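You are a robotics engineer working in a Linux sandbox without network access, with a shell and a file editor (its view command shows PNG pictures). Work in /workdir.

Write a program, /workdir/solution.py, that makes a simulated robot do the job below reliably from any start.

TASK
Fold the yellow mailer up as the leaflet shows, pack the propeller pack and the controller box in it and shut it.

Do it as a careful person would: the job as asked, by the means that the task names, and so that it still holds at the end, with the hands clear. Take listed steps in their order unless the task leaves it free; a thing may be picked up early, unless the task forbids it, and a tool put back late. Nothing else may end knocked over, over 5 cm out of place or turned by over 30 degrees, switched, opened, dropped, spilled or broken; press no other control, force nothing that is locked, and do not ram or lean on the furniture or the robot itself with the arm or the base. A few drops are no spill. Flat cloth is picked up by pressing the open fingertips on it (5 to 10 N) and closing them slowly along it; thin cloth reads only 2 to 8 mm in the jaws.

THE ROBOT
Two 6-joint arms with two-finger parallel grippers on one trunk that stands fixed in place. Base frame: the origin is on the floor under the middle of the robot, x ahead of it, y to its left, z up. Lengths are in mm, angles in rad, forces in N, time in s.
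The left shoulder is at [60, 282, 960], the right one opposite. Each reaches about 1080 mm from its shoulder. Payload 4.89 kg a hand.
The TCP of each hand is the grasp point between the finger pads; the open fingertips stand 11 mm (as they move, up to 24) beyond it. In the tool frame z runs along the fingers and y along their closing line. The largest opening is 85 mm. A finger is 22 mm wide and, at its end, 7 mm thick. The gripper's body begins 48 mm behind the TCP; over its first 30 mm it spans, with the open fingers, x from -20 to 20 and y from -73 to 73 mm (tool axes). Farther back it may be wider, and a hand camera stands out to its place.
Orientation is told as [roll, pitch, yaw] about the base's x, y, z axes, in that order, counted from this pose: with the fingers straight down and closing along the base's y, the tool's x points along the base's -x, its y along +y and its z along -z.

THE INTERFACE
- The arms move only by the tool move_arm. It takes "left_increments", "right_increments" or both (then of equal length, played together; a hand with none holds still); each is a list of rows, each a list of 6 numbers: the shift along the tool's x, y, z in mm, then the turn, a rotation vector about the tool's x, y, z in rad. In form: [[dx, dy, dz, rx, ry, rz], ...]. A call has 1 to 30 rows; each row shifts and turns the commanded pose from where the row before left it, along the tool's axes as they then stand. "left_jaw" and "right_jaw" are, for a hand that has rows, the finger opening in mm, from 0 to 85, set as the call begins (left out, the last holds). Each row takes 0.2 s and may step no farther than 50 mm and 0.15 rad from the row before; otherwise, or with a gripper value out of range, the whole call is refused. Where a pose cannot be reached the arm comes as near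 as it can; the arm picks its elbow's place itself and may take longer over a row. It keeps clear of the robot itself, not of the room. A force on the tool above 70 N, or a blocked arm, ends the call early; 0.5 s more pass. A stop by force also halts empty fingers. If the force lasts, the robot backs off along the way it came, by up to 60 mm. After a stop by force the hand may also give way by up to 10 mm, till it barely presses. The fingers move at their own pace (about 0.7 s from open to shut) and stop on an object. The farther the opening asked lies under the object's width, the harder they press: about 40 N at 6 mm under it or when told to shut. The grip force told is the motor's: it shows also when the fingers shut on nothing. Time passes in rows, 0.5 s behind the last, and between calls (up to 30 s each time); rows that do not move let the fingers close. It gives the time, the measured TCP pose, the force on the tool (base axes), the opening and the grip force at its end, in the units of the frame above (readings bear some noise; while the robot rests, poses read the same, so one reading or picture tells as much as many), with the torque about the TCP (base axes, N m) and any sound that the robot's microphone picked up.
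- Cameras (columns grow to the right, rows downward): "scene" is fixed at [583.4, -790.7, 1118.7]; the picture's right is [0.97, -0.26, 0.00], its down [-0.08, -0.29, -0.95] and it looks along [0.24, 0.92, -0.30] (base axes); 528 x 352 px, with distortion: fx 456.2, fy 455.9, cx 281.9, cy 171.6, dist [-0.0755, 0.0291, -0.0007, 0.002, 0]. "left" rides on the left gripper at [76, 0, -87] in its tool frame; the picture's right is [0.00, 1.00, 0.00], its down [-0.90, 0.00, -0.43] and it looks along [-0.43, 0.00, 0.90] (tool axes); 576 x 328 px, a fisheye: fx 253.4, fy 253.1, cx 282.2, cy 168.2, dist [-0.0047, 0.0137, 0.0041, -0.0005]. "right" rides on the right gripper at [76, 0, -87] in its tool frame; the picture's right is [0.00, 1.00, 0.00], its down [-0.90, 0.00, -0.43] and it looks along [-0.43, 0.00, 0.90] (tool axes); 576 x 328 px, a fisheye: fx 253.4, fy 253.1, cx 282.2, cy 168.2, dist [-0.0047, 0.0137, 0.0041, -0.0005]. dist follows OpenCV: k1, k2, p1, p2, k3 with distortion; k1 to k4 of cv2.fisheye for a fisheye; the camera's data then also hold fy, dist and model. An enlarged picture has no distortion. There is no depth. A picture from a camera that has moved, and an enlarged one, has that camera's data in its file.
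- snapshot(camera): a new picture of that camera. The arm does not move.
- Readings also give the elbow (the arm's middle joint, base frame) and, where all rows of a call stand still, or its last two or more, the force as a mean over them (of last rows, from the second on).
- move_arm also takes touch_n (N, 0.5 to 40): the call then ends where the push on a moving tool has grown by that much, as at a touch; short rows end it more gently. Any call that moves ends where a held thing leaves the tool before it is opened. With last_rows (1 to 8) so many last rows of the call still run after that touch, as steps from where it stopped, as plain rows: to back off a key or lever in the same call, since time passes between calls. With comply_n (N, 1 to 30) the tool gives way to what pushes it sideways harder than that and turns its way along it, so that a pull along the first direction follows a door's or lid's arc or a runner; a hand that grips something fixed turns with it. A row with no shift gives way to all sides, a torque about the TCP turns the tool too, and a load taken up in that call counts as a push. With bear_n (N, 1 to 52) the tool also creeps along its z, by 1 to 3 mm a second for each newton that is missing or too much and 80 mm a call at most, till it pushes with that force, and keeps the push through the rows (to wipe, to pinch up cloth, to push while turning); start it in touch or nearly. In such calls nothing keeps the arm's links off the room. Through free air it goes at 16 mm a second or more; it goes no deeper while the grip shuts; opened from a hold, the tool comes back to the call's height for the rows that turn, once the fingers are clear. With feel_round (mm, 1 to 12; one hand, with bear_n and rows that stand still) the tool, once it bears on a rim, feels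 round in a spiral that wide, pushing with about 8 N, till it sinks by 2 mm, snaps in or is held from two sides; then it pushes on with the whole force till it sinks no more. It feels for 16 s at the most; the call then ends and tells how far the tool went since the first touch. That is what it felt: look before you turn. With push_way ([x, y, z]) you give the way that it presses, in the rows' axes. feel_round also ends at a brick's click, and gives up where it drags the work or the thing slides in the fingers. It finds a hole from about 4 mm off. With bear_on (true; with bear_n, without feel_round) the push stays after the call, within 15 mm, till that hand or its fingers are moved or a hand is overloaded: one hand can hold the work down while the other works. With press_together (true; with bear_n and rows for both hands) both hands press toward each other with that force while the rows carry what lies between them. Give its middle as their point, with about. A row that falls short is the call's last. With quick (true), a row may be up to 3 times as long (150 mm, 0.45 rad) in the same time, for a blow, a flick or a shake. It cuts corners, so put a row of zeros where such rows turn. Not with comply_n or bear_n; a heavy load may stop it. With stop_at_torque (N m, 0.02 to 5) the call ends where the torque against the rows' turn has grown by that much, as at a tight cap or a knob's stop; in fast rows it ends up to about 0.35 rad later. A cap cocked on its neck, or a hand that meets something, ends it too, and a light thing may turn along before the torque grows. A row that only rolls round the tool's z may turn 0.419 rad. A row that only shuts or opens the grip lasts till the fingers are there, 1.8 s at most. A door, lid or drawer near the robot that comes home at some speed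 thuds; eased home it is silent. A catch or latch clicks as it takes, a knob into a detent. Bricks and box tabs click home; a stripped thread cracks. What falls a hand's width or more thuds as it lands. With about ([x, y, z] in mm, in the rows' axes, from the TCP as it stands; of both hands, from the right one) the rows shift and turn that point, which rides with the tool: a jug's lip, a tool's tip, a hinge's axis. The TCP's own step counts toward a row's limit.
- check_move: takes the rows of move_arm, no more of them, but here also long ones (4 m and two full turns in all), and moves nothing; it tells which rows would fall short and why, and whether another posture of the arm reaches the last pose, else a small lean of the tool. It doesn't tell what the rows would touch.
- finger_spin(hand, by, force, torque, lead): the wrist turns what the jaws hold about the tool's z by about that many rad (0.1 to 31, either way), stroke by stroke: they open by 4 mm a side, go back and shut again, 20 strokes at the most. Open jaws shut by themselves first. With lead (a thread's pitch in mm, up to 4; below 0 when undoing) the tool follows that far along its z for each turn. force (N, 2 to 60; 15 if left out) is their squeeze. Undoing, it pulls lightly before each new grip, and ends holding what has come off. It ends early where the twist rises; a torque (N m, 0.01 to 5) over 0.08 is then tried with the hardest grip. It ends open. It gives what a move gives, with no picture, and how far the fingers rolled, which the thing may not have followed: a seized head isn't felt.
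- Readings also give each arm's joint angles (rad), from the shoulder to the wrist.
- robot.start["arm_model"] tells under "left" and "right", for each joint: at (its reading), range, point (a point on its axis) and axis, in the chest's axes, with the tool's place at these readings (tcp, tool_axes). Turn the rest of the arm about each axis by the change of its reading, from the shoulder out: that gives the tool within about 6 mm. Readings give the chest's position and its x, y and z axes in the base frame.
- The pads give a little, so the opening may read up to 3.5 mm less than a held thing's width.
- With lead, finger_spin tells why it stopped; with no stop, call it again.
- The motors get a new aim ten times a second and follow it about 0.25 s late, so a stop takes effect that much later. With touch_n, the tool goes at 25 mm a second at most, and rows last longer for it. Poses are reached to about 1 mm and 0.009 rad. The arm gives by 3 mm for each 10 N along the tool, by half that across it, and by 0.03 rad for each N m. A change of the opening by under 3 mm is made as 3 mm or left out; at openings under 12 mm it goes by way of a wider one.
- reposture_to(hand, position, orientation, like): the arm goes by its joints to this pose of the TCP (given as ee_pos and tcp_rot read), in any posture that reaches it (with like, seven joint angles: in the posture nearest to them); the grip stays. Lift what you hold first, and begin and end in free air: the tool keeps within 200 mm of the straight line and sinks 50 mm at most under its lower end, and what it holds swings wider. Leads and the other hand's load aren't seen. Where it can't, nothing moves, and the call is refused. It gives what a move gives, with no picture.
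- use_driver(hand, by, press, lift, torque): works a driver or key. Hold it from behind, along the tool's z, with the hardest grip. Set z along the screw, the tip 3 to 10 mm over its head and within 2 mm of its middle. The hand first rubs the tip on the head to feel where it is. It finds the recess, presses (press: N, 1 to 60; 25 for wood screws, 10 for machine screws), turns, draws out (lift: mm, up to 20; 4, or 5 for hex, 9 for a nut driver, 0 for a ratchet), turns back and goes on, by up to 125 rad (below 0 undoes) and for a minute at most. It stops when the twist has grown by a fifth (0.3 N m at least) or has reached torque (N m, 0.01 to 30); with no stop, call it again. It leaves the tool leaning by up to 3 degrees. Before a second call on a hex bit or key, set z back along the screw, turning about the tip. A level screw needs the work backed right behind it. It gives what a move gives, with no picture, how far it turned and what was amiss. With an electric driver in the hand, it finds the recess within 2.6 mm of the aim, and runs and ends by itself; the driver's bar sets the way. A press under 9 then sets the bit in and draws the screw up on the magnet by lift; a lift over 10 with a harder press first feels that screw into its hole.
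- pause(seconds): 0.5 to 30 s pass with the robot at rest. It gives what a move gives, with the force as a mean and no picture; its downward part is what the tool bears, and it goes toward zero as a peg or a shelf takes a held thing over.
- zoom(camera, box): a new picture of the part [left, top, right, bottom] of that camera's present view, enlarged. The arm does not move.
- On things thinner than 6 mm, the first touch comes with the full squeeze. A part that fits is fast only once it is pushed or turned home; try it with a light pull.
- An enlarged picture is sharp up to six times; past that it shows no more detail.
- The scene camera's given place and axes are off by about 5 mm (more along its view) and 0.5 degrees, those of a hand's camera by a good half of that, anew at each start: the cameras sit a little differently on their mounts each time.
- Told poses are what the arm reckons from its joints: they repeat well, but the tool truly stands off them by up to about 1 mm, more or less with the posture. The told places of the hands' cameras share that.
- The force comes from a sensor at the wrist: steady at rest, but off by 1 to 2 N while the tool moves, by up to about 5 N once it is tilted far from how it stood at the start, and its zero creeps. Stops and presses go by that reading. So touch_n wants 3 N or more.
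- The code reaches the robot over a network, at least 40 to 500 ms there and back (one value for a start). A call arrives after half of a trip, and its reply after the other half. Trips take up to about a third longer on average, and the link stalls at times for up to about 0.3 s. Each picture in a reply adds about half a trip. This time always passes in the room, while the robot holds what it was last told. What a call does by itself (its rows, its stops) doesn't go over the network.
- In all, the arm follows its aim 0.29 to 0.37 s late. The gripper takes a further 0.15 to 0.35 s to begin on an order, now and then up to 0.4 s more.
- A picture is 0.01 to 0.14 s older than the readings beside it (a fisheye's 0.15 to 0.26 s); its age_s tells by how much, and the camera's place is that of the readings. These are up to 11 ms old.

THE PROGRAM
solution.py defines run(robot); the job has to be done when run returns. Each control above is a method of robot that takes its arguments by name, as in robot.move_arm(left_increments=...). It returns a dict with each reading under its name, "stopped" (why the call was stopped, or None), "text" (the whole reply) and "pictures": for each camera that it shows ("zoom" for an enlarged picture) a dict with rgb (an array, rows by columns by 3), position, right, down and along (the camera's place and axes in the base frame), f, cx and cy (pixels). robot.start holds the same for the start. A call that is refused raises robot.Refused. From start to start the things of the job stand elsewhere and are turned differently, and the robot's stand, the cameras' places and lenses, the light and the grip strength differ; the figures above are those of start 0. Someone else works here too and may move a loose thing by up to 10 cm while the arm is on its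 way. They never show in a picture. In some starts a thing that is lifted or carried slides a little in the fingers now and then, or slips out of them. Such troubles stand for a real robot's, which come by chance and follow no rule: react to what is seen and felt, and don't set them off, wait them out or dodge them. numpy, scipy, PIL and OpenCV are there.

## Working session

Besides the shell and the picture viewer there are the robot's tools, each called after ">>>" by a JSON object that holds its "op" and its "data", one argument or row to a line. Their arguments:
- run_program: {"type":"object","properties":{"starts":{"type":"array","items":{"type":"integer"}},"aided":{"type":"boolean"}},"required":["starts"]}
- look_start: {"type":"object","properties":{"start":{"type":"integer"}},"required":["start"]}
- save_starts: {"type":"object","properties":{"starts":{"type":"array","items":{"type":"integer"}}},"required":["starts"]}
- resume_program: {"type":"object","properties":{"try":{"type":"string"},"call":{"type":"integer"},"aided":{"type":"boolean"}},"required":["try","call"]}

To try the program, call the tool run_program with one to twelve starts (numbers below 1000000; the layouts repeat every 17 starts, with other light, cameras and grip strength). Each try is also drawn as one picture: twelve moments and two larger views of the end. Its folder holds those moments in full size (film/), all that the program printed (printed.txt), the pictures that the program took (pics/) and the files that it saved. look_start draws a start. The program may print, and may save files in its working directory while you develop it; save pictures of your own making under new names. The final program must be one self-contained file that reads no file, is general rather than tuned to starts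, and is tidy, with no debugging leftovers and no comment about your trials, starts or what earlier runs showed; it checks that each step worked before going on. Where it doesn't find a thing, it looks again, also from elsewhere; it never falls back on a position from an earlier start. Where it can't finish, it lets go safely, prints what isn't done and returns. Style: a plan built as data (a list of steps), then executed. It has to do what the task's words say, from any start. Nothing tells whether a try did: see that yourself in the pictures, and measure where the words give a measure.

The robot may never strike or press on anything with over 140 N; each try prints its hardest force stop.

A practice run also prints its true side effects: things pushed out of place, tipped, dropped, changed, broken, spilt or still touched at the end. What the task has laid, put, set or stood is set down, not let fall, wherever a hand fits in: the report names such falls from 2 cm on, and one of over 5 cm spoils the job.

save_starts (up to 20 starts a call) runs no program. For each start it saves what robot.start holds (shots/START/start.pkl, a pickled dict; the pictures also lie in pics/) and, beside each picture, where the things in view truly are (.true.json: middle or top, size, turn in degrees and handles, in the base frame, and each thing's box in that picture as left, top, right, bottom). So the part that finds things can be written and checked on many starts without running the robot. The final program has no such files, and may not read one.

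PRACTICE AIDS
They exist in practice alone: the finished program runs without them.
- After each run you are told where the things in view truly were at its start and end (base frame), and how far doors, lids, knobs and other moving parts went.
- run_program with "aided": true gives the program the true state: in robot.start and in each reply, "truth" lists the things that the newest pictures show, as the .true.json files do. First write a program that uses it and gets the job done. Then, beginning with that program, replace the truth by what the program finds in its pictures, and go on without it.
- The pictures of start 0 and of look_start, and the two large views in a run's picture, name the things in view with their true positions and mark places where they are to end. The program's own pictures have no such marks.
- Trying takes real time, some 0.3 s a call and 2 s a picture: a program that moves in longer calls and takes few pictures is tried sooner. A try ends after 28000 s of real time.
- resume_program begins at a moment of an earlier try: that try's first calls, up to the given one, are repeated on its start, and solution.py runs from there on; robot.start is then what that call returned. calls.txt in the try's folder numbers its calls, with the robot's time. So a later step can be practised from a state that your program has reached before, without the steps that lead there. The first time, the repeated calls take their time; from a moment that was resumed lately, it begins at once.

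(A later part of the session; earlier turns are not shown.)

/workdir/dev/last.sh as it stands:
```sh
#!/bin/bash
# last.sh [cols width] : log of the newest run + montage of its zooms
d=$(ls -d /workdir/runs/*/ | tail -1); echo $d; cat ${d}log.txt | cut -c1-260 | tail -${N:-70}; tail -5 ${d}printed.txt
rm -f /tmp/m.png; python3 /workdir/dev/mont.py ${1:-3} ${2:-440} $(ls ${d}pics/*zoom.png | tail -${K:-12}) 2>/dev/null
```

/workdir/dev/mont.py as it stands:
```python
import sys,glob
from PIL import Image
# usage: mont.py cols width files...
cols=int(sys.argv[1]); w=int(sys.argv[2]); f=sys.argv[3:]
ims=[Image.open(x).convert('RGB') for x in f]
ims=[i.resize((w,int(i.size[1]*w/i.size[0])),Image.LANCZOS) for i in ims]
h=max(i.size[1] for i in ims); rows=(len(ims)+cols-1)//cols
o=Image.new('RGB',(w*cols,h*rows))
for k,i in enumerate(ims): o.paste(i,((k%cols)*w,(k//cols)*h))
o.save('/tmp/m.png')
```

>>> {"op": "resume_program", "data": {
  "try": "013_start0",
  "call": 21,
  "aided": true
}}

```text
start 0: the program ran to its end; ended at 139 s after 34 calls; force stops 0; side effects: mailer right side is still touched; mailer right roll is still touched; picture: runs/014_start0/film.png
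truly, at the start (base frame, mm): yellow mailer middle [730.0, -10.0, 752.0], turned -122.0 degrees; propeller pack middle [948.0, 307.0, 758.0], turned 28.0 degrees; yellow mailer inside top [733.0, -12.0, 753.0], turned -122.0 degrees; controller box middle [778.0, -283.0, 759.0], turned 90.0 degrees; yellow mailer right inner wall middle [629.0, -170.0, 752.0], turned to -0.0 degrees (shut 90.0, open 0.0); yellow mailer right wall top middle [647.0, -141.0, 752.0], turned to -0.0 degrees (shut 90.0, open 0.0); yellow mailer right front ear middle [603.0, -57.0, 752.0], turned to -0.0 degrees (shut 90.0, open 0.0); yellow mailer right outer wall middle [666.0, -111.0, 752.0], turned to 0.0 degrees (shut 90.0, open 0.0); yellow mailer left front ear middle [718.0, 125.0, 752.0], turned to -0.0 degrees (shut 90.0, open 0.0); yellow mailer right back ear middle [741.0, -144.0, 752.0], turned to -0.0 degrees (shut 90.0, open 0.0); yellow mailer front wall middle [660.0, 34.0, 752.0], turned to -0.0 degrees (shut 90.0, open 0.0); yellow mailer left wall top middle [812.0, 121.0, 752.0], turned to -0.0 degrees (shut 90.0, open 0.0); yellow mailer left inner wall middle [830.0, 150.0, 752.0], turned to -0.0 degrees (shut 90.0, open 0.0); yellow mailer left outer wall middle [794.0, 92.0, 752.0], turned to 0.0 degrees (shut 90.0, open 0.0); yellow mailer right lid wing middle [815.0, -182.0, 752.0], turned to -0.0 degrees (shut 90.0, open 0.0)
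truly, at the end (base frame, mm): yellow mailer middle [686.0, 37.0, 752.0], turned -92.0 degrees; propeller pack middle [948.0, 307.0, 758.0], turned 28.0 degrees; yellow mailer inside top [690.0, 37.0, 753.0], turned -92.0 degrees; controller box middle [778.0, -283.0, 759.0], turned 90.0 degrees; yellow mailer right wall top middle [682.0, -118.0, 751.0], turned to 0.5 degrees (shut 90.0, open 0.0); yellow mailer right inner wall middle [681.0, -152.0, 752.0], turned to 0.0 degrees (shut 90.0, open 0.0); yellow mailer right outer wall middle [683.0, -83.0, 751.0], turned to -0.0 degrees (shut 90.0, open 0.0); yellow mailer right front ear middle [627.0, -69.0, 781.0], turned to -5.2 degrees (shut 90.0, open 0.0); yellow mailer right back ear middle [765.0, -73.0, 752.0], turned to 0.2 degrees (shut 90.0, open 0.0); yellow mailer left lid wing middle [854.0, 129.0, 762.0], turned to 26.3 degrees (shut 90.0, open 0.0); yellow mailer left back ear middle [771.0, 142.0, 752.0], turned to 0.0 degrees (shut 90.0, open 0.0); yellow mailer left inner wall middle [692.0, 225.0, 752.0], turned to 0.0 degrees (shut 90.0, open 0.0); yellow mailer front wall middle [632.0, 38.0, 783.0], turned to 84.6 degrees (shut 90.0, open 0.0); yellow mailer left wall top middle [691.0, 191.0, 752.0], turned to 0.0 degrees (shut 90.0, open 0.0); yellow mailer right lid wing middle [848.0, -68.0, 752.0], turned to 0.0 degrees (shut 90.0, open 0.0); yellow mailer left outer wall middle [690.0, 157.0, 752.0], turned to 0.0 degrees (shut 90.0, open 0.0)
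truly, parts that move: yellow mailer right inner wall turns from 90 (shut) to 0 (open) degrees: -0 at the start, -0 to -0 on the way, 0 at the end; yellow mailer right wall top turns from 90 (shut) to 0 (open) degrees: -0 at the start, -0 to 0.5 on the way, 0.5 at the end; yellow mailer right front ear turns from 90 (shut) to 0 (open) degrees: -0 at the start, -16.6 to -0 on the way, -5.2 at the end; yellow mailer right outer wall turns from 90 (shut) to 0 (open) degrees: 0 at the start, 0 to 0 on the way, -0 at the end; yellow mailer left front ear turns from 90 (shut) to 0 (open) degrees: -0 at the start, -16.6 to -0 on the way, -5.2 at the end; yellow mailer right back ear turns from 90 (shut) to 0 (open) degrees: -0 at the start, -0 to 0.2 on the way, 0.2 at the end; yellow mailer front wall turns from 90 (shut) to 0 (open) degrees: -0 at the start, -0 to 142.3 on the way, 84.6 at the end; yellow mailer left wall top turns from 90 (shut) to 0 (open) degrees: -0 at the start, -0 to -0 on the way, 0 at the end
```

```bash
cd /workdir; dev/last.sh 4 400
```

```text
/workdir/runs/014_start0/
  #22 58.8 L FL [-0.4, -0.2, -0.3] w0.0 FR [-1.3, -0.6, 25.2] w0.0
  #23 62.2 R FL [0.0, -0.6, -0.6] w0.0 FR [0.7, -0.4, 0.7] w0.0
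  #24 64.7 R FL [0.1, -0.6, -0.6] w0.0 FR [-3.2, -2.6, 17.8] w0.0
  #25 67.7 L FL [-0.4, -0.1, -0.3] w0.0 FR [-3.2, -2.8, 19.1] w0.0
  #26 69.6 L FL [0.6, -1.0, 4.3] w0.0 FR [-2.8, -2.3, 18.2] w0.0
  #27 71.9 L FL [0.0, 8.9, 1.7] w0.0 FR [-3.2, -2.3, 18.7] w0.0
   lift -0.04398962829752695 3.3400805767623596
  #28 76.5 L FL [0.1, 8.1, 8.6] w0.0 FR [-3.2, -5.1, 18.3] w0.0
  #29 77.8 L FL [-0.2, -0.7, -0.3] w0.0 FR [-4.5, -6.3, 19.1] w0.0
  #30 80.9 R FL [0.2, -0.7, -0.7] w0.0 FR [1.4, 0.2, -0.3] w0.0
  #31 83.4 R FL [0.3, -0.5, -0.6] w0.0 FR [-4.6, -0.6, 22.1] w0.0
  #32 85.4 L FL [-0.5, -0.4, -0.7] w0.0 FR [-3.9, -0.1, 22.1] w0.0
  #33 87.7 L FL [2.6, -1.7, -0.6] w0.0 FR [-4.4, -0.6, 22.3] w0.0
give 1.7057478895312317
  #34 90.5 L FL [3.7, -1.1, -0.8] w0.0 FR [-4.3, -0.1, 22.3] w0.0
    TRUTH LLW=36 FW=85 BW=12 RFE=-5 LID=10 LFE=-5 ([686.0, 41.0, 751.0], -92.0, 0)
    tips [array([-109.6,  191.9,   49.9]), array([9.4, 0.6, 4.8])]
  #36 93.9 L FL [-0.3, -1.3, -1.1] w0.0 FR [-4.0, -0.6, 21.8] w0.0
    TRUTH FW=85 RFE=-5 LLW=26 LFE=-5 LID=-1 ([686.0, 40.0, 751.0], -92.0, 0)
    tips [array([-109.2,  145.2,  106.4]), array([9.5, 0.7, 4.9])]
  #38 98.8 L FL [0.7, -0.9, -0.5] w0.0 FR [-4.2, -0.5, 22.1] w0.0
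    TRUTH FW=85 RFE=-5 LFE=-5 ([686.0, 40.0, 751.0], -92.0, 0)
    tips [array([-108.8,   11.8,  113.3]), array([9.5, 0.7, 4.8])]
  #40 102.0 L FL [-0.9, -1.0, -1.1] w0.0 FR [-4.1, -1.2, 22.4] w0.0
    TRUTH FW=85 RFE=-5 LFE=-5 LID=-1 ([687.0, 40.0, 751.0], -92.0, 0)
    tips [array([-168.9,  170.4,  149.7]), array([9.5, 0.8, 4.8])]
    TRUTH FW=85 RFE=-5 LFE=-5 LID=-1 ([687.0, 40.0, 751.0], -92.0, 0)
SAVED back1 at call 42
  #43 104.8 R FL [-0.6, -0.9, -0.8] w0.0 FR [0.5, -0.2, -0.6] w0.0
  #44 107.3 R FL [-0.3, -1.0, -0.7] w0.0 FR [0.9, 0.6, 0.2] w0.0
  #45 109.8 R FL [-0.2, -0.9, -0.8] w0.0 FR [-5.9, -0.2, 25.3] w0.0
  #46 112.7 L FL [0.1, -2.7, 0.1] w0.0 FR [-5.2, 1.2, 25.8] w0.0
    TRUTH LLW=26 RFE=-5 FW=85 ([686.0, 37.0, 752.0], -92.0, 0)
    tips [array([-61.5, 172.2,  43.8]), array([149.8,   0.8,   3.8])]
  #48 117.3 L FL [0.9, -2.7, 0.7] w0.0 FR [-5.6, 0.1, 25.4] w0.0
    TRUTH RFE=-5 LFE=-5 LLW=26 FW=85 ([686.0, 37.0, 752.0], -92.0, 0)
    tips [array([-60.9,  49.2,  93.9]), array([149.8,   0.8,   3.8])]
  #50 122.8 L FL [0.4, -1.8, 0.4] w0.0 FR [-5.1, 0.2, 25.2] w0.0
    TRUTH RFE=-5 LFE=-5 FW=85 ([686.0, 37.0, 752.0], -92.0, 0)
    tips [array([-61.1,  13.6,  33.2]), array([149.8,   0.9,   3.8])]
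  #52 134.2  FL [0.0, -2.0, 0.6] w0.0 FR [-4.9, 0.0, 25.2] w0.0
  #53 137.7 L FL [0.5, -3.3, 0.3] w0.0 FR [-4.9, -1.2, 25.2] w0.0
    TRUTH RFE=-5 LLW=26 FW=85 ([686.0, 37.0, 752.0], -92.0, 0)
    tips [array([-168.9,  121.4,   99. ]), array([149.8,   1. ,   3.8])]
    TRUTH RFE=-5 LLW=26 FW=85 ([686.0, 37.0, 752.0], -92.0, 0)
SAVED back2 at call 55
```

View /tmp/m.png

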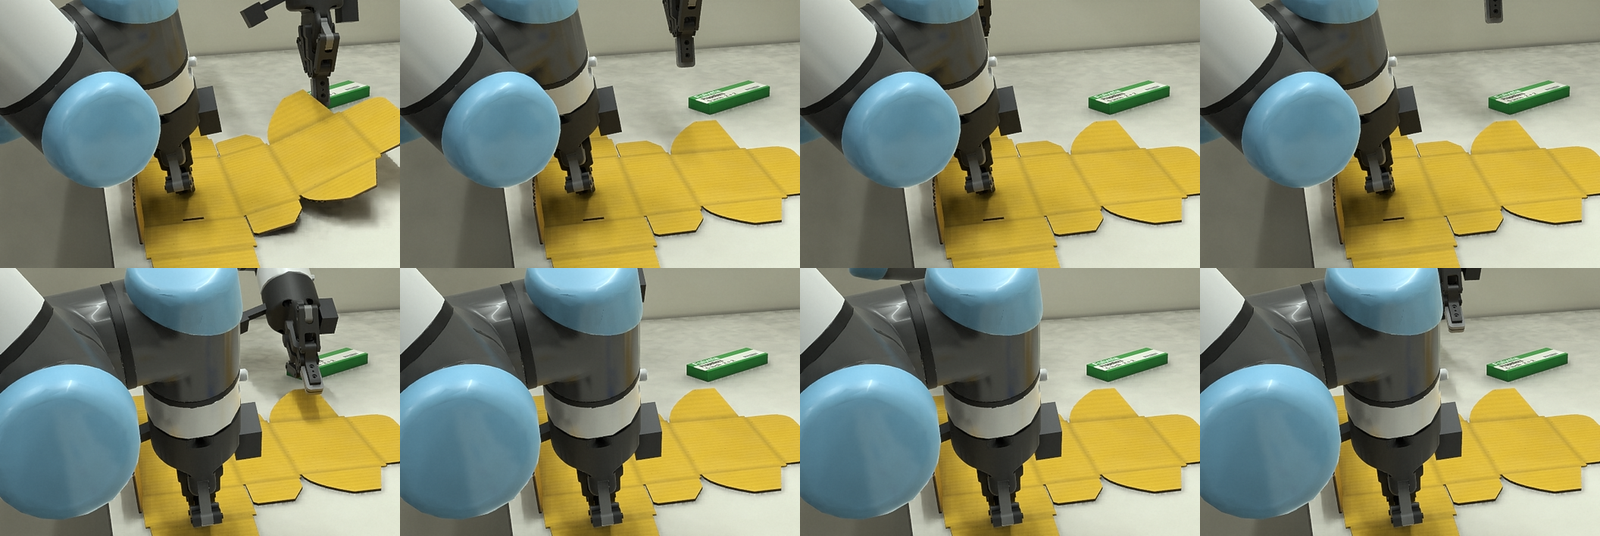

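```bash
cd /workdir; ls; ls runs; cat src/a_head.py src/b_arms.py
```

```text
dev
pics
runs
shots
solution.py
src
start0
002_start2
003_start2
004_start2
005_start2
006_start2
007_start2
008_start2
009_start2
010_start11
011_start11
012_start11
013_start0
014_start0
"""Fold a roll-end mailer, pack two small boxes in it and shut it, with two hands.

The mailer's frame has its origin on the table under the middle of its floor,
u to the right, v toward the lid and z up.  Lengths are in mm, angles in degrees.
"""
import cv2
import numpy as np
from scipy import ndimage, optimize
from scipy.spatial.transform import Rotation

X, Y, Z = np.eye(3)
TABLE = 750.0
HAND = {-1: "left", 1: "right"}     # a side of the mailer and the hand that works there
STIFFNESS = 2.4                     # N for each mm that a hand is sent into something


class Failed(Exception):
    """A step could not be done."""


def vec(*parts):
    return np.array(parts, float)


def unit(a):
    return a / np.linalg.norm(a)


def sin(a):
    return np.sin(np.radians(a))


def cos(a):
    return np.cos(np.radians(a))


def rot(axis, angle):
    return Rotation.from_rotvec(unit(np.asarray(axis, float)) * np.radians(angle)).as_matrix()


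def wrap(angle, period=360):
    return (angle + period / 2) % period - period / 2


def span(first, last, step):
    """Evenly spaced values from first to last, no farther apart than step."""
    return np.linspace(first, last, int(np.ceil(abs(last - first) / step)) + 1)


class Frame:
    """A place and a turn on the table."""

    def __init__(self, x, y, yaw):
        self.origin, self.yaw, self.axes = vec(x, y, TABLE), yaw, rot(Z, yaw)

    def world(self, points):
        return self.origin + np.asarray(points, float) @ self.axes.T

    def local(self, points):
        return (np.asarray(points, float) - self.origin) @ self.axes

    def pose(self, tip, axes, jaw=0):
        """The TCP pose that puts the point between the fingertips at tip."""
        axes = self.axes @ axes
        return self.world(tip) - finger_length(jaw) * axes[:, 2], axes


ROOM = Frame(0, 0, -90)             # the axes of a mailer whose lid points away from the robot


# ---------------------------------------------------------------- the hands

def finger_length(jaw):
    """How far the fingertips stand beyond the TCP at this opening."""
    return np.sqrt(57.1 ** 2 - (jaw / 2 - 5.4) ** 2) - 33.0


def lean(to_u=0, to_v=0, camera=(0, -1)):
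    """Tool axes for fingers that point down from a wrist leaning so far toward u and v."""
    z = -unit(vec(np.tan(np.radians(to_u)), np.tan(np.radians(to_v)), 1))
    x = vec(*camera, 0)
    x = unit(x - z * (x @ z))
    return np.column_stack([x, np.cross(z, x), z])


def lowest(axes):
    """How far the lowest corner of shut fingertips lies under the point between them."""
    return 11 * abs(axes[2, 0]) + 7 * abs(axes[2, 1])


def between(start, way, step, turn):
    """The poses along a list of poses, no farther apart than step and turn."""
    poses = []
    for end in way:
        shift = end[0] - start[0]
        spin = Rotation.from_matrix(start[1].T @ end[1]).as_rotvec()
        n = int(max(1, np.ceil(np.linalg.norm(shift) / step), np.ceil(np.degrees(np.linalg.norm(spin)) / turn)))
        poses += [(start[0] + shift * i / n, start[1] @ Rotation.from_rotvec(spin * i / n).as_matrix())
                  for i in range(1, n + 1)]
        start = end
    return poses


class Arms:
    """Moves the hands through lists of poses, and keeps track of the commanded ones."""

    def __init__(self, robot):
        self.robot, self.reading = robot, robot.start
        self.aim = {side: self.measured(side) for side in HAND}
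        self.jaw = {side: self.read(side, "grip_width") for side in HAND}

    def read(self, side, name):
        return self.reading[f"{HAND[side]}_{name}"]

    def measured(self, side):
        axes = Rotation.from_euler("xyz", self.read(side, "tcp_rot")).as_matrix() @ np.diag([-1.0, 1, -1])
        return vec(*self.read(side, "ee_pos")), axes

    def tip(self, side):
        place, axes = self.measured(side)
        return place + finger_length(self.jaw[side]) * axes[:, 2]

    def rows(self, side, poses):
        rows, (place, axes) = [], self.aim[side]
        for new_place, new_axes in poses:
            spin = Rotation.from_matrix(axes.T @ new_axes).as_rotvec()
            rows.append([float(x) for x in (*(axes.T @ (new_place - place)), *spin)])
            place, axes = new_place, new_axes
        return rows

    def move(self, ways, jaws=None, step=40, turn=8, rest=0, **options):
        """Play the hands' ways together; tells why the move was stopped, if it was."""
        paths = {side: between(self.aim[side], way, step, turn) or [self.aim[side]] for side, way in ways.items()}
        count = max(map(len, paths.values())) + rest
        for side, jaw in (jaws or {}).items():
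            self.jaw[side] = options[HAND[side] + "_jaw"] = float(jaw)
        for first in range(0, count, 30):
            parts = {side: (path + path[-1:] * count)[first:min(first + 30, count)] for side, path in paths.items()}
            rows = {HAND[side] + "_increments": self.rows(side, part) for side, part in parts.items()}
            self.reading = self.robot.move_arm(**rows, **options)
            stopped = self.reading["stopped"]
            if stopped:
                self.aim = {side: self.measured(side) for side in HAND}
                return stopped
            self.aim.update({side: part[-1] for side, part in parts.items()})
        return None

    def go(self, side, *way, jaw=None, **options):
        """Move one hand; being stopped on the way is a failure."""
        stopped = self.move({side: way}, None if jaw is None else {side: jaw}, **options)
        if stopped:
            raise Failed(f"the {HAND[side]} hand was {stopped}")

    def shifted(self, side, shift):
        return self.aim[side][0] + shift, self.aim[side][1]

    def give(self, side):
        """How far the hand stands off its commanded place."""
        return self.measured(side)[0] - self.aim[side][0]

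    def wait(self, seconds):
        self.reading = self.robot.pause(seconds=seconds)
```

```bash
cd /workdir; cat src/e_job.py; cat dev/harness.py dev/mk.py dev/last.sh
```

```text
# ---------------------------------------------------------------- the job

class Job:
    def __init__(self, robot):
        self.robot, self.arms = robot, Arms(robot)
        self.box = None

    def at(self, tip, axes, jaw=0):
        return self.box.pose(tip, axes, jaw)

    def hover(self, side, tip, axes, jaw=0, height=130):
        """Rise, cross over at a safe height and come down to tip."""
        arms = self.arms
        over = self.at((tip[0], tip[1], max(height, tip[2])), axes, jaw)
        rise = max(0, TABLE + height - arms.tip(side)[2])
        arms.go(side, arms.shifted(side, rise * Z), over, self.at(tip, axes, jaw), jaw=jaw)

    def press(self, side, u, v, axes, force=35, height=130):
        """Hold the card down with shut fingertips."""
        arms, level = self.arms, 3 + lowest(axes)
        self.hover(side, (u, v, level + 6), axes, height=height)
        arms.go(side, self.at((u, v, level - force / STIFFNESS), axes), step=4, rest=1)
        if arms.read(side, "force")[2] < force / 2:
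            raise Failed("felt no card to hold down")

    def lift_edge(self, side, edge, radius, force, angle):
        """Raise a flat panel by friction: push on its edge toward its crease and follow the arc."""
        arms, out, axes = self.arms, side * self.box.axes[:, 0], lean()
        start = edge[0] + side * 15
        self.hover(side, (start, edge[1], 6), axes)
        arms.go(side, self.at((start, edge[1], -2.5), axes), step=3, rest=1)
        level = self.box.local(arms.tip(side))[2] - 0.3
        arms.go(side, self.at((start, edge[1], level), axes), self.at((edge[0] + side * 3, edge[1], level), axes), step=3, rest=1)
        log('   lift', level, arms.give(side) @ out)
        place, axes = arms.shifted(side, (arms.give(side) @ out) * out)
        crease, radius = place - radius * out, radius - force / STIFFNESS
        arms.go(side, *[(crease + radius * (cos(a) * out + sin(a) * Z), axes) for a in span(0, angle, 4)], rest=3)
        arms.go(side, arms.shifted(side, 35 * out + 5 * Z))

    def align(self):
        arms = self.arms
        goal = Frame(self.edge + 82, 40, -90)
        for _ in range(9):
            box = self.look()
            turn, shift = wrap(goal.yaw - box.yaw), goal.origin - box.origin
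            if abs(turn) < 3 and abs(shift[0]) < 5 and abs(shift[1]) < 20:
                return
            turn = np.clip(1.35 * turn, -50, 50)
            shift = 1.15 * shift
            ways = {side: [Frame(*(box.origin + shift * t)[:2], -90 + turn * (t - 0.5)).pose(
                (side * 100, 0, 1), lean(side * 12, -12)) for t in span(0, 1, 1 / (3 + abs(turn) / 4 + np.linalg.norm(shift) / 8))]
                for side in HAND}
            arms.move({side: [(way[0][0] + h * Z, way[0][1]) for h in (80, 12)] for side, way in ways.items()}, {-1: 0, 1: 0})
            arms.move({side: way[:1] for side, way in ways.items()}, step=4)
            arms.move(ways, rest=1)
            arms.move({side: [arms.shifted(side, 80 * Z)] for side in HAND})
        raise Failed("the blank does not follow the hands")

    def front_wall(self):
        arms = self.arms
        self.press(1, 35, 28, lean(15, 20))
        axes = lean(-15, -40)
        def arc(a, r=50, off=9):
            return self.at((-35, -51.5 - r * cos(a) - off * sin(a), 1.5 + r * sin(a) - off * cos(a)), axes)
        self.hover(-1, (-35, -135, -22), axes)
        arms.go(-1, self.at((-35, -108, -22), axes), *[arc(a, 54) for a in span(-10, 30, 8)], *[arc(a) for a in span(35, 158, 6)], step=10)
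        self.debug()
        arms.wait(10)
        arms.go(-1, *[arc(a) for a in span(150, 60, 15)])
        self.debug()

    def back_wall(self):
        arms = self.arms
        self.hover(-1, (-220, 0, 130), lean())
        self.press(1, 20, 160, lean(25, -25), height=100)
        self.lift_edge(-1, (-129.5, 173), 52, 12, 55)
        self.press(1, 10, 0, lean(30, -12), height=100)
        axes = lean(-15, 0)
        def arc(a, r):
            return self.at((-110, 51.5 + r * cos(a) - 11 * sin(a) + 11, 1.5 + r * sin(a) + 11 * cos(a) - 9.5), axes)
        self.hover(-1, (-110, 222, 3), axes, height=60)
        arms.go(-1, arc(0, 143), step=4, rest=1)
        give = arms.give(-1) @ self.box.axes[:, 1]
        log('give', give)
        r = 143 + give - 4
        arms.go(-1, *[arc(a, r) for a in span(0, 20, 2.5)])
        self.debug()
        arms.go(-1, *[arc(a, r) for a in span(20, 50, 4)])
        self.debug()
        arms.go(-1, *[arc(a, r - (a - 50) / 6) for a in span(50, 108, 4)])
        self.debug()
        arms.go(-1, *[arc(a, r - 10) for a in span(108, 60, 12)], self.at((-170, 170, 150), axes))
        self.debug()

    def back_wall2(self):
        arms = self.arms
        arms.go(1, arms.shifted(1, 100 * Z - 50 * Y))
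        self.press(1, 150, 0, lean(30, -5), height=100)
        axes = lean(-57, 0)
        def arc(a, u=-62):
            r = np.interp(a, (90, 118), (115, 48))
            off = np.interp(a, (45, 90, 150), (55, 14, 10))
            return self.at((u, 51.5 + r * cos(a) + off * sin(a), 1.5 + r * sin(a) - off * cos(a)), axes)
        arms.go(-1, arc(45, -170), arc(45))
        self.debug()
        arms.go(-1, *[arc(a) for a in span(45, 100, 4)])
        self.debug()
        arms.go(-1, *[arc(a) for a in span(100, 152, 3)])
        self.debug()
        arms.wait(10)
        arms.go(-1, *[arc(a) for a in span(150, 70, 10)], arc(70, -170))
        self.debug()


# ================================================================ dev harness
import pickle, time
np.set_printoptions(precision=1, suppress=True, linewidth=200)
LOG = open('log.txt', 'w')
def log(*a):
    LOG.write(' '.join(str(x) for x in a) + '\n'); LOG.flush()
PIV = {'left outer wall': (-88.3, 0), 'right outer wall': (88.3, 0), 'front wall': (0, -51.5), 'back wall': (0, 51.5)}
class Spy:
    def __init__(s, r, n): s.r = r; s.start = r.start; s.Refused = r.Refused; s.n = n
    def __getattr__(s, name):
        def f(**k):
            r = getattr(s.r, name)(**k); s.n += 1
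            extra = [l[:150] for l in r['text'].split('\n') if not l.startswith(('t:', 'left_', 'right_', 'chest')) and 'joints allow' not in l and 'changed by as much' not in l]
            if name in ('move_arm', 'pause'):
                hs = ''.join(h[0].upper() for h in ('left', 'right') if h + '_increments' in k)
                log(f"  #{s.n} {r['t']} {hs}{' touch' if 'touch_n' in k else ''} FL {r['left_force']} w{r['left_grip_width']} FR {r['right_force']} w{r['right_grip_width']}", *extra)
            return r
        return f
import io
class PK(pickle.Pickler):
    def persistent_id(s, o):
        return o.__name__ if isinstance(o, type) and globals().get(o.__name__) is o else None
class UPK(pickle.Unpickler):
    def persistent_load(s, i): return globals()[i]
def short(n): return ''.join(w[0] for w in n.replace('yellow mailer ', '').split()).upper() if n != 'yellow mailer lid' else 'LID'
class Dev(Job):
    def truth(self, r):
        T = {t['name']: t for t in r.get('truth') or []}
        m = T.get('yellow mailer')
        log('    TRUTH', ' '.join(f"{short(n)}={t['now']:.0f}" for n, t in T.items() if 'now' in t and abs(t['now']) > 0.7), m and (m['centre'], m['yaw'], m['tilt']))
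        return T
    def debug(self, cam='scene', size=0.17):
        p = self.robot.start['pictures']['scene'] if 'scene' in self.robot.start['pictures'] else pickle.loads(SCENE)
        d = self.box.world((0, 20, 60)) - p['position']; z = d @ p['along']
        cx, cy = p['cx'] + p['f'] * (d @ p['right']) / z, p['cy'] + p['f'] * (d @ p['down']) / z
        h = p['f'] * size * 1000 / z
        r = self.robot.zoom(camera='scene', box=[int(max(0, cx - h * 1.3)), int(max(0, cy - h * .87)), int(min(528, cx + h * 1.3)), int(min(352, cy + h * .87))])
        self.T = self.truth(r)
        log('    tips', [self.box.local(self.arms.tip(s)) for s in HAND])
    def true_box(self):
        T = self.truth(self.robot.snapshot(camera='scene'))
        m = T['yellow mailer']; self.T = T
        self.box = Frame(*m['centre'][:2], m['yaw'])
        return self.box
    def save(self, name):
        st = {k: v for k, v in self.__dict__.items() if k not in ('robot', 'arms', 'T', 'eyes', 'look')}
        with open(f'state_{name}.pkl', 'wb') as f: PK(f).dump((self.robot.n, st, {k: v for k, v in self.arms.__dict__.items() if k not in ('robot', 'reading')}))
        log(f'SAVED {name} at call {self.robot.n}')
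def run(robot):
    n, st, ar = UPK(io.BytesIO(STATE)).load() if STATE else (0, {}, {})
    job = Dev(Spy(robot, n)); job.__dict__.update(st); job.arms.__dict__.update(ar)
    try:
        script(job)
    except Failed as e:
        log('FAILED', e); job.debug()
"""mk.py START [TRY STATE] < script : builds a dev solution.py"""
import sys,glob,pickle
start=int(sys.argv[1])
src=''.join(open(f).read() for f in sorted(glob.glob('src/*.py')))
p=dict(pickle.load(open(f'shots/{start}/start.pkl','rb'))['pictures']['scene']); p.pop('rgb')
state=b''
if len(sys.argv)>2:
    state=open(glob.glob(f'runs/{sys.argv[2]}*/state_{sys.argv[3]}.pkl')[0],'rb').read()
    import re,pickletools
    print('resume call',[a for o,a,_ in pickletools.genops(state) if o.name.startswith('BININT')][0])
open('solution.py','w').write(src+open('dev/harness.py').read()+f'\nSCENE={pickle.dumps(p)!r}\nSTATE={state!r}\n'+sys.stdin.read())
#!/bin/bash
# last.sh [cols width] : log of the newest run + montage of its zooms
d=$(ls -d /workdir/runs/*/ | tail -1); echo $d; cat ${d}log.txt | cut -c1-260 | tail -${N:-70}; tail -5 ${d}printed.txt
rm -f /tmp/m.png; python3 /workdir/dev/mont.py ${1:-3} ${2:-440} $(ls ${d}pics/*zoom.png | tail -${K:-12}) 2>/dev/null
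```

```bash
cd /workdir; ls pics start0/pics shots/0 shots/0/pics runs/014_start0 runs/014_start0/pics; cat dev/vis.py; cat dev/mont.py; nproc; free -g
```

```text
pics:

runs/014_start0:
calls.txt
film
film.png
log.txt
pics
printed.txt
solution.py
state_back1.pkl
state_back2.pkl

runs/014_start0/pics:
029_scene.json
029_scene.png
048_zoom.json
048_zoom.png
050_zoom.json
050_zoom.png
053_zoom.json
053_zoom.png
055_zoom.json
055_zoom.png
056_scene.json
056_scene.png
062_zoom.json
062_zoom.png
065_zoom.json
065_zoom.png
067_zoom.json
067_zoom.png
071_zoom.json
071_zoom.png
072_scene.json
072_scene.png

shots/0:
pics
start.pkl

shots/0/pics:
000_left.json
000_left.png
000_left.true.json
000_right.json
000_right.png
000_right.true.json
000_scene.json
000_scene.png
000_scene.true.json

start0/pics:
000_left.json
000_left.png
000_right.json
000_right.png
000_scene.json
000_scene.png
import numpy as np, json, cv2
from PIL import Image
def load(path):
    c=json.load(open(path.replace('.png','.json'))); c['rgb']=np.array(Image.open(path).convert('RGB'))
    return c
def proj(c,P):
    P=np.asarray(P,float); d=P-np.array(c['position'])
    x=d@np.array(c['right']); y=d@np.array(c['down']); z=d@np.array(c['along'])
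    f=c['f']; fy=c.get('fy',f); k=c.get('dist'); m=c.get('model')
    if m=='fisheye':
        r=np.hypot(x,y)+1e-9; th=np.arctan2(r,z); t2=th*th
        s=th*(1+t2*(k[0]+t2*(k[1]+t2*(k[2]+t2*k[3]))))/r
        return np.stack([c['cx']+f*x*s,c['cy']+fy*y*s],-1)
    a=x/z;b=y/z
    if m=='radial':
        r2=a*a+b*b; g=1+r2*(k[0]+r2*(k[1]+r2*k[4]))
        a,b=a*g+2*k[2]*a*b+k[3]*(r2+2*a*a), b*g+k[2]*(r2+2*b*b)+2*k[3]*a*b
    return np.stack([c['cx']+f*a,c['cy']+fy*b],-1)
def ortho(c,cen,yaw,ur,vr,z,s):
    u=np.arange(ur[0],ur[1],1/s); v=np.arange(vr[1],vr[0],-1/s)
    U,V=np.meshgrid(u,v); ca,sa=np.cos(yaw),np.sin(yaw)
    P=np.stack([cen[0]+ca*U-sa*V,cen[1]+sa*U+ca*V,np.full_like(U,z)],-1)
    q=proj(c,P).astype(np.float32)
    return cv2.remap(c['rgb'],q[...,0],q[...,1],cv2.INTER_CUBIC)
def grid(im,ur,vr,s,step=20):
    im=im.copy()
    for u in range(int(np.ceil(ur[0]/step))*step,ur[1],step):
        x=int((u-ur[0])*s); cv2.line(im,(x,0),(x,10),(0,0,255),1); cv2.putText(im,str(u),(x-10,22),0,0.35,(0,0,255),1)
        for v in range(int(np.ceil(vr[0]/step))*step,vr[1],step):
            cv2.circle(im,(x,int((vr[1]-v)*s)),1,(0,0,255),-1)
    for v in range(int(np.ceil(vr[0]/step))*step,vr[1],step):
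        y=int((vr[1]-v)*s); cv2.line(im,(0,y),(10,y),(0,0,255),1); cv2.putText(im,str(v),(12,y+4),0,0.35,(0,0,255),1)
    return im
import sys,glob
from PIL import Image
# usage: mont.py cols width files...
cols=int(sys.argv[1]); w=int(sys.argv[2]); f=sys.argv[3:]
ims=[Image.open(x).convert('RGB') for x in f]
ims=[i.resize((w,int(i.size[1]*w/i.size[0])),Image.LANCZOS) for i in ims]
h=max(i.size[1] for i in ims); rows=(len(ims)+cols-1)//cols
o=Image.new('RGB',(w*cols,h*rows))
for k,i in enumerate(ims): o.paste(i,((k%cols)*w,(k//cols)*h))
o.save('/tmp/m.png')
2
               total        used        free      shared  buff/cache   available
Mem:               3           0           3           0           0           3
Swap:              0           0           0
```

View /workdir/start0/pics/000_scene.png

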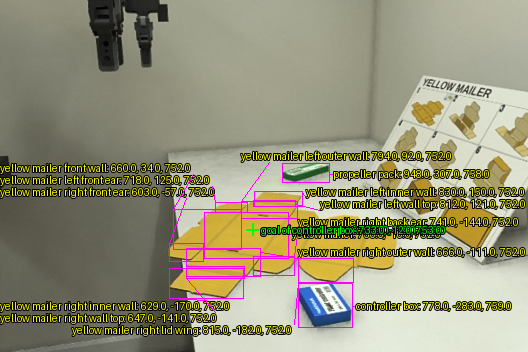

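```bash
cd /workdir; N=60 dev/last.sh 3 440; cat shots/0/pics/000_scene.true.json | head -c 3500; ls dev
```

```text
/workdir/runs/014_start0/
  #22 58.8 L FL [-0.4, -0.2, -0.3] w0.0 FR [-1.3, -0.6, 25.2] w0.0
  #23 62.2 R FL [0.0, -0.6, -0.6] w0.0 FR [0.7, -0.4, 0.7] w0.0
  #24 64.7 R FL [0.1, -0.6, -0.6] w0.0 FR [-3.2, -2.6, 17.8] w0.0
  #25 67.7 L FL [-0.4, -0.1, -0.3] w0.0 FR [-3.2, -2.8, 19.1] w0.0
  #26 69.6 L FL [0.6, -1.0, 4.3] w0.0 FR [-2.8, -2.3, 18.2] w0.0
  #27 71.9 L FL [0.0, 8.9, 1.7] w0.0 FR [-3.2, -2.3, 18.7] w0.0
   lift -0.04398962829752695 3.3400805767623596
  #28 76.5 L FL [0.1, 8.1, 8.6] w0.0 FR [-3.2, -5.1, 18.3] w0.0
  #29 77.8 L FL [-0.2, -0.7, -0.3] w0.0 FR [-4.5, -6.3, 19.1] w0.0
  #30 80.9 R FL [0.2, -0.7, -0.7] w0.0 FR [1.4, 0.2, -0.3] w0.0
  #31 83.4 R FL [0.3, -0.5, -0.6] w0.0 FR [-4.6, -0.6, 22.1] w0.0
  #32 85.4 L FL [-0.5, -0.4, -0.7] w0.0 FR [-3.9, -0.1, 22.1] w0.0
  #33 87.7 L FL [2.6, -1.7, -0.6] w0.0 FR [-4.4, -0.6, 22.3] w0.0
give 1.7057478895312317
  #34 90.5 L FL [3.7, -1.1, -0.8] w0.0 FR [-4.3, -0.1, 22.3] w0.0
    TRUTH LLW=36 FW=85 BW=12 RFE=-5 LID=10 LFE=-5 ([686.0, 41.0, 751.0], -92.0, 0)
    tips [array([-109.6,  191.9,   49.9]), array([9.4, 0.6, 4.8])]
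  #36 93.9 L FL [-0.3, -1.3, -1.1] w0.0 FR [-4.0, -0.6, 21.8] w0.0
    TRUTH FW=85 RFE=-5 LLW=26 LFE=-5 LID=-1 ([686.0, 40.0, 751.0], -92.0, 0)
    tips [array([-109.2,  145.2,  106.4]), array([9.5, 0.7, 4.9])]
  #38 98.8 L FL [0.7, -0.9, -0.5] w0.0 FR [-4.2, -0.5, 22.1] w0.0
    TRUTH FW=85 RFE=-5 LFE=-5 ([686.0, 40.0, 751.0], -92.0, 0)
    tips [array([-108.8,   11.8,  113.3]), array([9.5, 0.7, 4.8])]
  #40 102.0 L FL [-0.9, -1.0, -1.1] w0.0 FR [-4.1, -1.2, 22.4] w0.0
    TRUTH FW=85 RFE=-5 LFE=-5 LID=-1 ([687.0, 40.0, 751.0], -92.0, 0)
    tips [array([-168.9,  170.4,  149.7]), array([9.5, 0.8, 4.8])]
    TRUTH FW=85 RFE=-5 LFE=-5 LID=-1 ([687.0, 40.0, 751.0], -92.0, 0)
SAVED back1 at call 42
  #43 104.8 R FL [-0.6, -0.9, -0.8] w0.0 FR [0.5, -0.2, -0.6] w0.0
  #44 107.3 R FL [-0.3, -1.0, -0.7] w0.0 FR [0.9, 0.6, 0.2] w0.0
  #45 109.8 R FL [-0.2, -0.9, -0.8] w0.0 FR [-5.9, -0.2, 25.3] w0.0
  #46 112.7 L FL [0.1, -2.7, 0.1] w0.0 FR [-5.2, 1.2, 25.8] w0.0
    TRUTH LLW=26 RFE=-5 FW=85 ([686.0, 37.0, 752.0], -92.0, 0)
    tips [array([-61.5, 172.2,  43.8]), array([149.8,   0.8,   3.8])]
  #48 117.3 L FL [0.9, -2.7, 0.7] w0.0 FR [-5.6, 0.1, 25.4] w0.0
    TRUTH RFE=-5 LFE=-5 LLW=26 FW=85 ([686.0, 37.0, 752.0], -92.0, 0)
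    tips [array([-60.9,  49.2,  93.9]), array([149.8,   0.8,   3.8])]
  #50 122.8 L FL [0.4, -1.8, 0.4] w0.0 FR [-5.1, 0.2, 25.2] w0.0
    TRUTH RFE=-5 LFE=-5 FW=85 ([686.0, 37.0, 752.0], -92.0, 0)
    tips [array([-61.1,  13.6,  33.2]), array([149.8,   0.9,   3.8])]
  #52 134.2  FL [0.0, -2.0, 0.6] w0.0 FR [-4.9, 0.0, 25.2] w0.0
  #53 137.7 L FL [0.5, -3.3, 0.3] w0.0 FR [-4.9, -1.2, 25.2] w0.0
    TRUTH RFE=-5 LLW=26 FW=85 ([686.0, 37.0, 752.0], -92.0, 0)
    tips [array([-168.9,  121.4,   99. ]), array([149.8,   1. ,   3.8])]
    TRUTH RFE=-5 LLW=26 FW=85 ([686.0, 37.0, 752.0], -92.0, 0)
SAVED back2 at call 55
{"time_s": 0.0, "things": [{"name": "yellow mailer", "centre": [730.0, -10.0, 752.0], "size": [176.0, 103.0, 3.0], "yaw": -122.0, "tilt": 0, "foot_top_z": [750.0, 753.0], "box": [204, 212, 288, 258]}, {"name": "propeller pack", "centre": [948.0, 307.0, 758.0], "size": [132.0, 46.0, 17.0], "yaw": 28.0, "tilt": 0, "foot_top_z": [750.0, 767.0], "box": [282, 163, 329, 182]}, {"name": "yellow mailer inside", "top": [733.0, -12.0, 753.0], "size": [132.0, 76.0], "yaw": -122.0}, {"name": "controller box", "centre": [778.0, -283.0, 759.0], "size": [70.0, 52.0, 18.0], "yaw": 90.0, "tilt": 0, "foot_top_z": [750.0, 768.0], "box": [298, 283, 352, 327]}, {"name": "yellow mailer right inner wall", "centre": [629.0, -170.0, 752.0], "handles": [[617.0, -189.0, 752.0]], "moves": "turns", "axis": [-0.85, 0.53, 0.0], "pivot": [645.0, -144.0, 752.0], "now": -0.0, "shut_open": [90.0, 0.0], "box": [169, 268, 243, 298]}, {"name": "yellow mailer right wall top", "centre": [647.0, -141.0, 752.0], "moves": "turns", "axis": [-0.85, 0.53, 0.0], "pivot": [649.0, -138.0, 752.0], "now": -0.0, "shut_open": [90.0, 0.0], "box": [186, 266, 244, 278]}, {"name": "yellow mailer right front ear", "centre":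 [603.0, -57.0, 752.0], "handles": [[598.0, -74.0, 752.0]], "moves": "turns", "axis": [-0.85, 0.53, 0.0], "pivot": [614.0, -37.0, 752.0], "now": -0.0, "shut_open": [90.0, 0.0], "box": [169, 243, 203, 261]}, {"name": "yellow mailer right outer wall", "centre": [666.0, -111.0, 752.0], "moves": "turns", "axis": [-0.85, 0.53, 0.0], "pivot": [683.0, -85.0, 752.0], "now": 0.0, "shut_open": [90.0, 0.0], "box": [186, 248, 260, 276]}, {"name": "yellow mailer left front ear", "centre": [718.0, 125.0, 752.0], "handles": [[730.0, 137.0, 752.0]], "moves": "turns", "axis": [0.85, -0.53, 0.0], "pivot": [704.0, 107.0, 752.0], "now": -0.0, "shut_open": [90.0, 0.0], "box": [215, 202, 247, 212]}, {"name": "yellow mailer right back ear", "centre": [741.0, -144.0, 752.0], "handles": [[729.0, -157.0, 752.0]], "moves": "turns", "axis": [-0.85, 0.53, 0.0], "pivot": [755.0, -126.0, 752.0], "now": -0.0, "shut_open": [90.0, 0.0], "box": [253, 256, 294, 275]}, {"name": "yellow mailer front wall", "centre": [660.0, 34.0, 752.0], "moves": "turns", "axis": [0.53, 0.85, 0.0], "pivot": [686.0, 18.0, 752.0], "now": -0.0, "shut_open": [90.0, 0.0], "box": [173, 209, 241, 249]}, {"name": "yellow mailer left wall top", "centre": [812.0, 121.0, 752.0], "moves": "turns", "axis": [0.85, -0.53, 0.0], "pivot": [810.0, 118.0, 752.0], "now": -0.0, "shut_open": [90.0, 0.0], "box": [253, 200, 295, 206]}, {"name": "yellow mailer left inner wall", "centre": [830.0, 150.0, 752.0], "handles": [[843.0, 170.0, 752.0]], "moves": "turns", "axis": [0.85, -0.53, 0.0], "pivot": [814.0, 124.0, 752.0], "now": -0.0, "shut_open": [90.0, 0.0], "box": [254, 191, 302, 206]}, {"name": "yellow mailer left outer wall", "centre": [794.0, 92.0, 752.0], "moves": "turns", "axis": [0.85, -0.53, 0.0], "pivot": [777.0, 65.0, 752.0], "now": 0.0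, "shut_open": [90.0, 0.0], "box": [241, 201, 297, 218]}, {"name": "yellow mailer right lid wing", "centre": [815.0, -182.0, 752.0], "handles": [[812.0, -207.0, 752.0]], "moves": "turns", "axis": [-0.85, 0.53, 0.0], "pivot": [826.0, -162.0, 752.0], "now": -0.0, "shut_open": [90.0, 0.0], "box": [298, 258, 353, 282]}]}harness.py
last.sh
lib0.py
lib1.py
maps.py
mk.py
mont.py
vis.py
```

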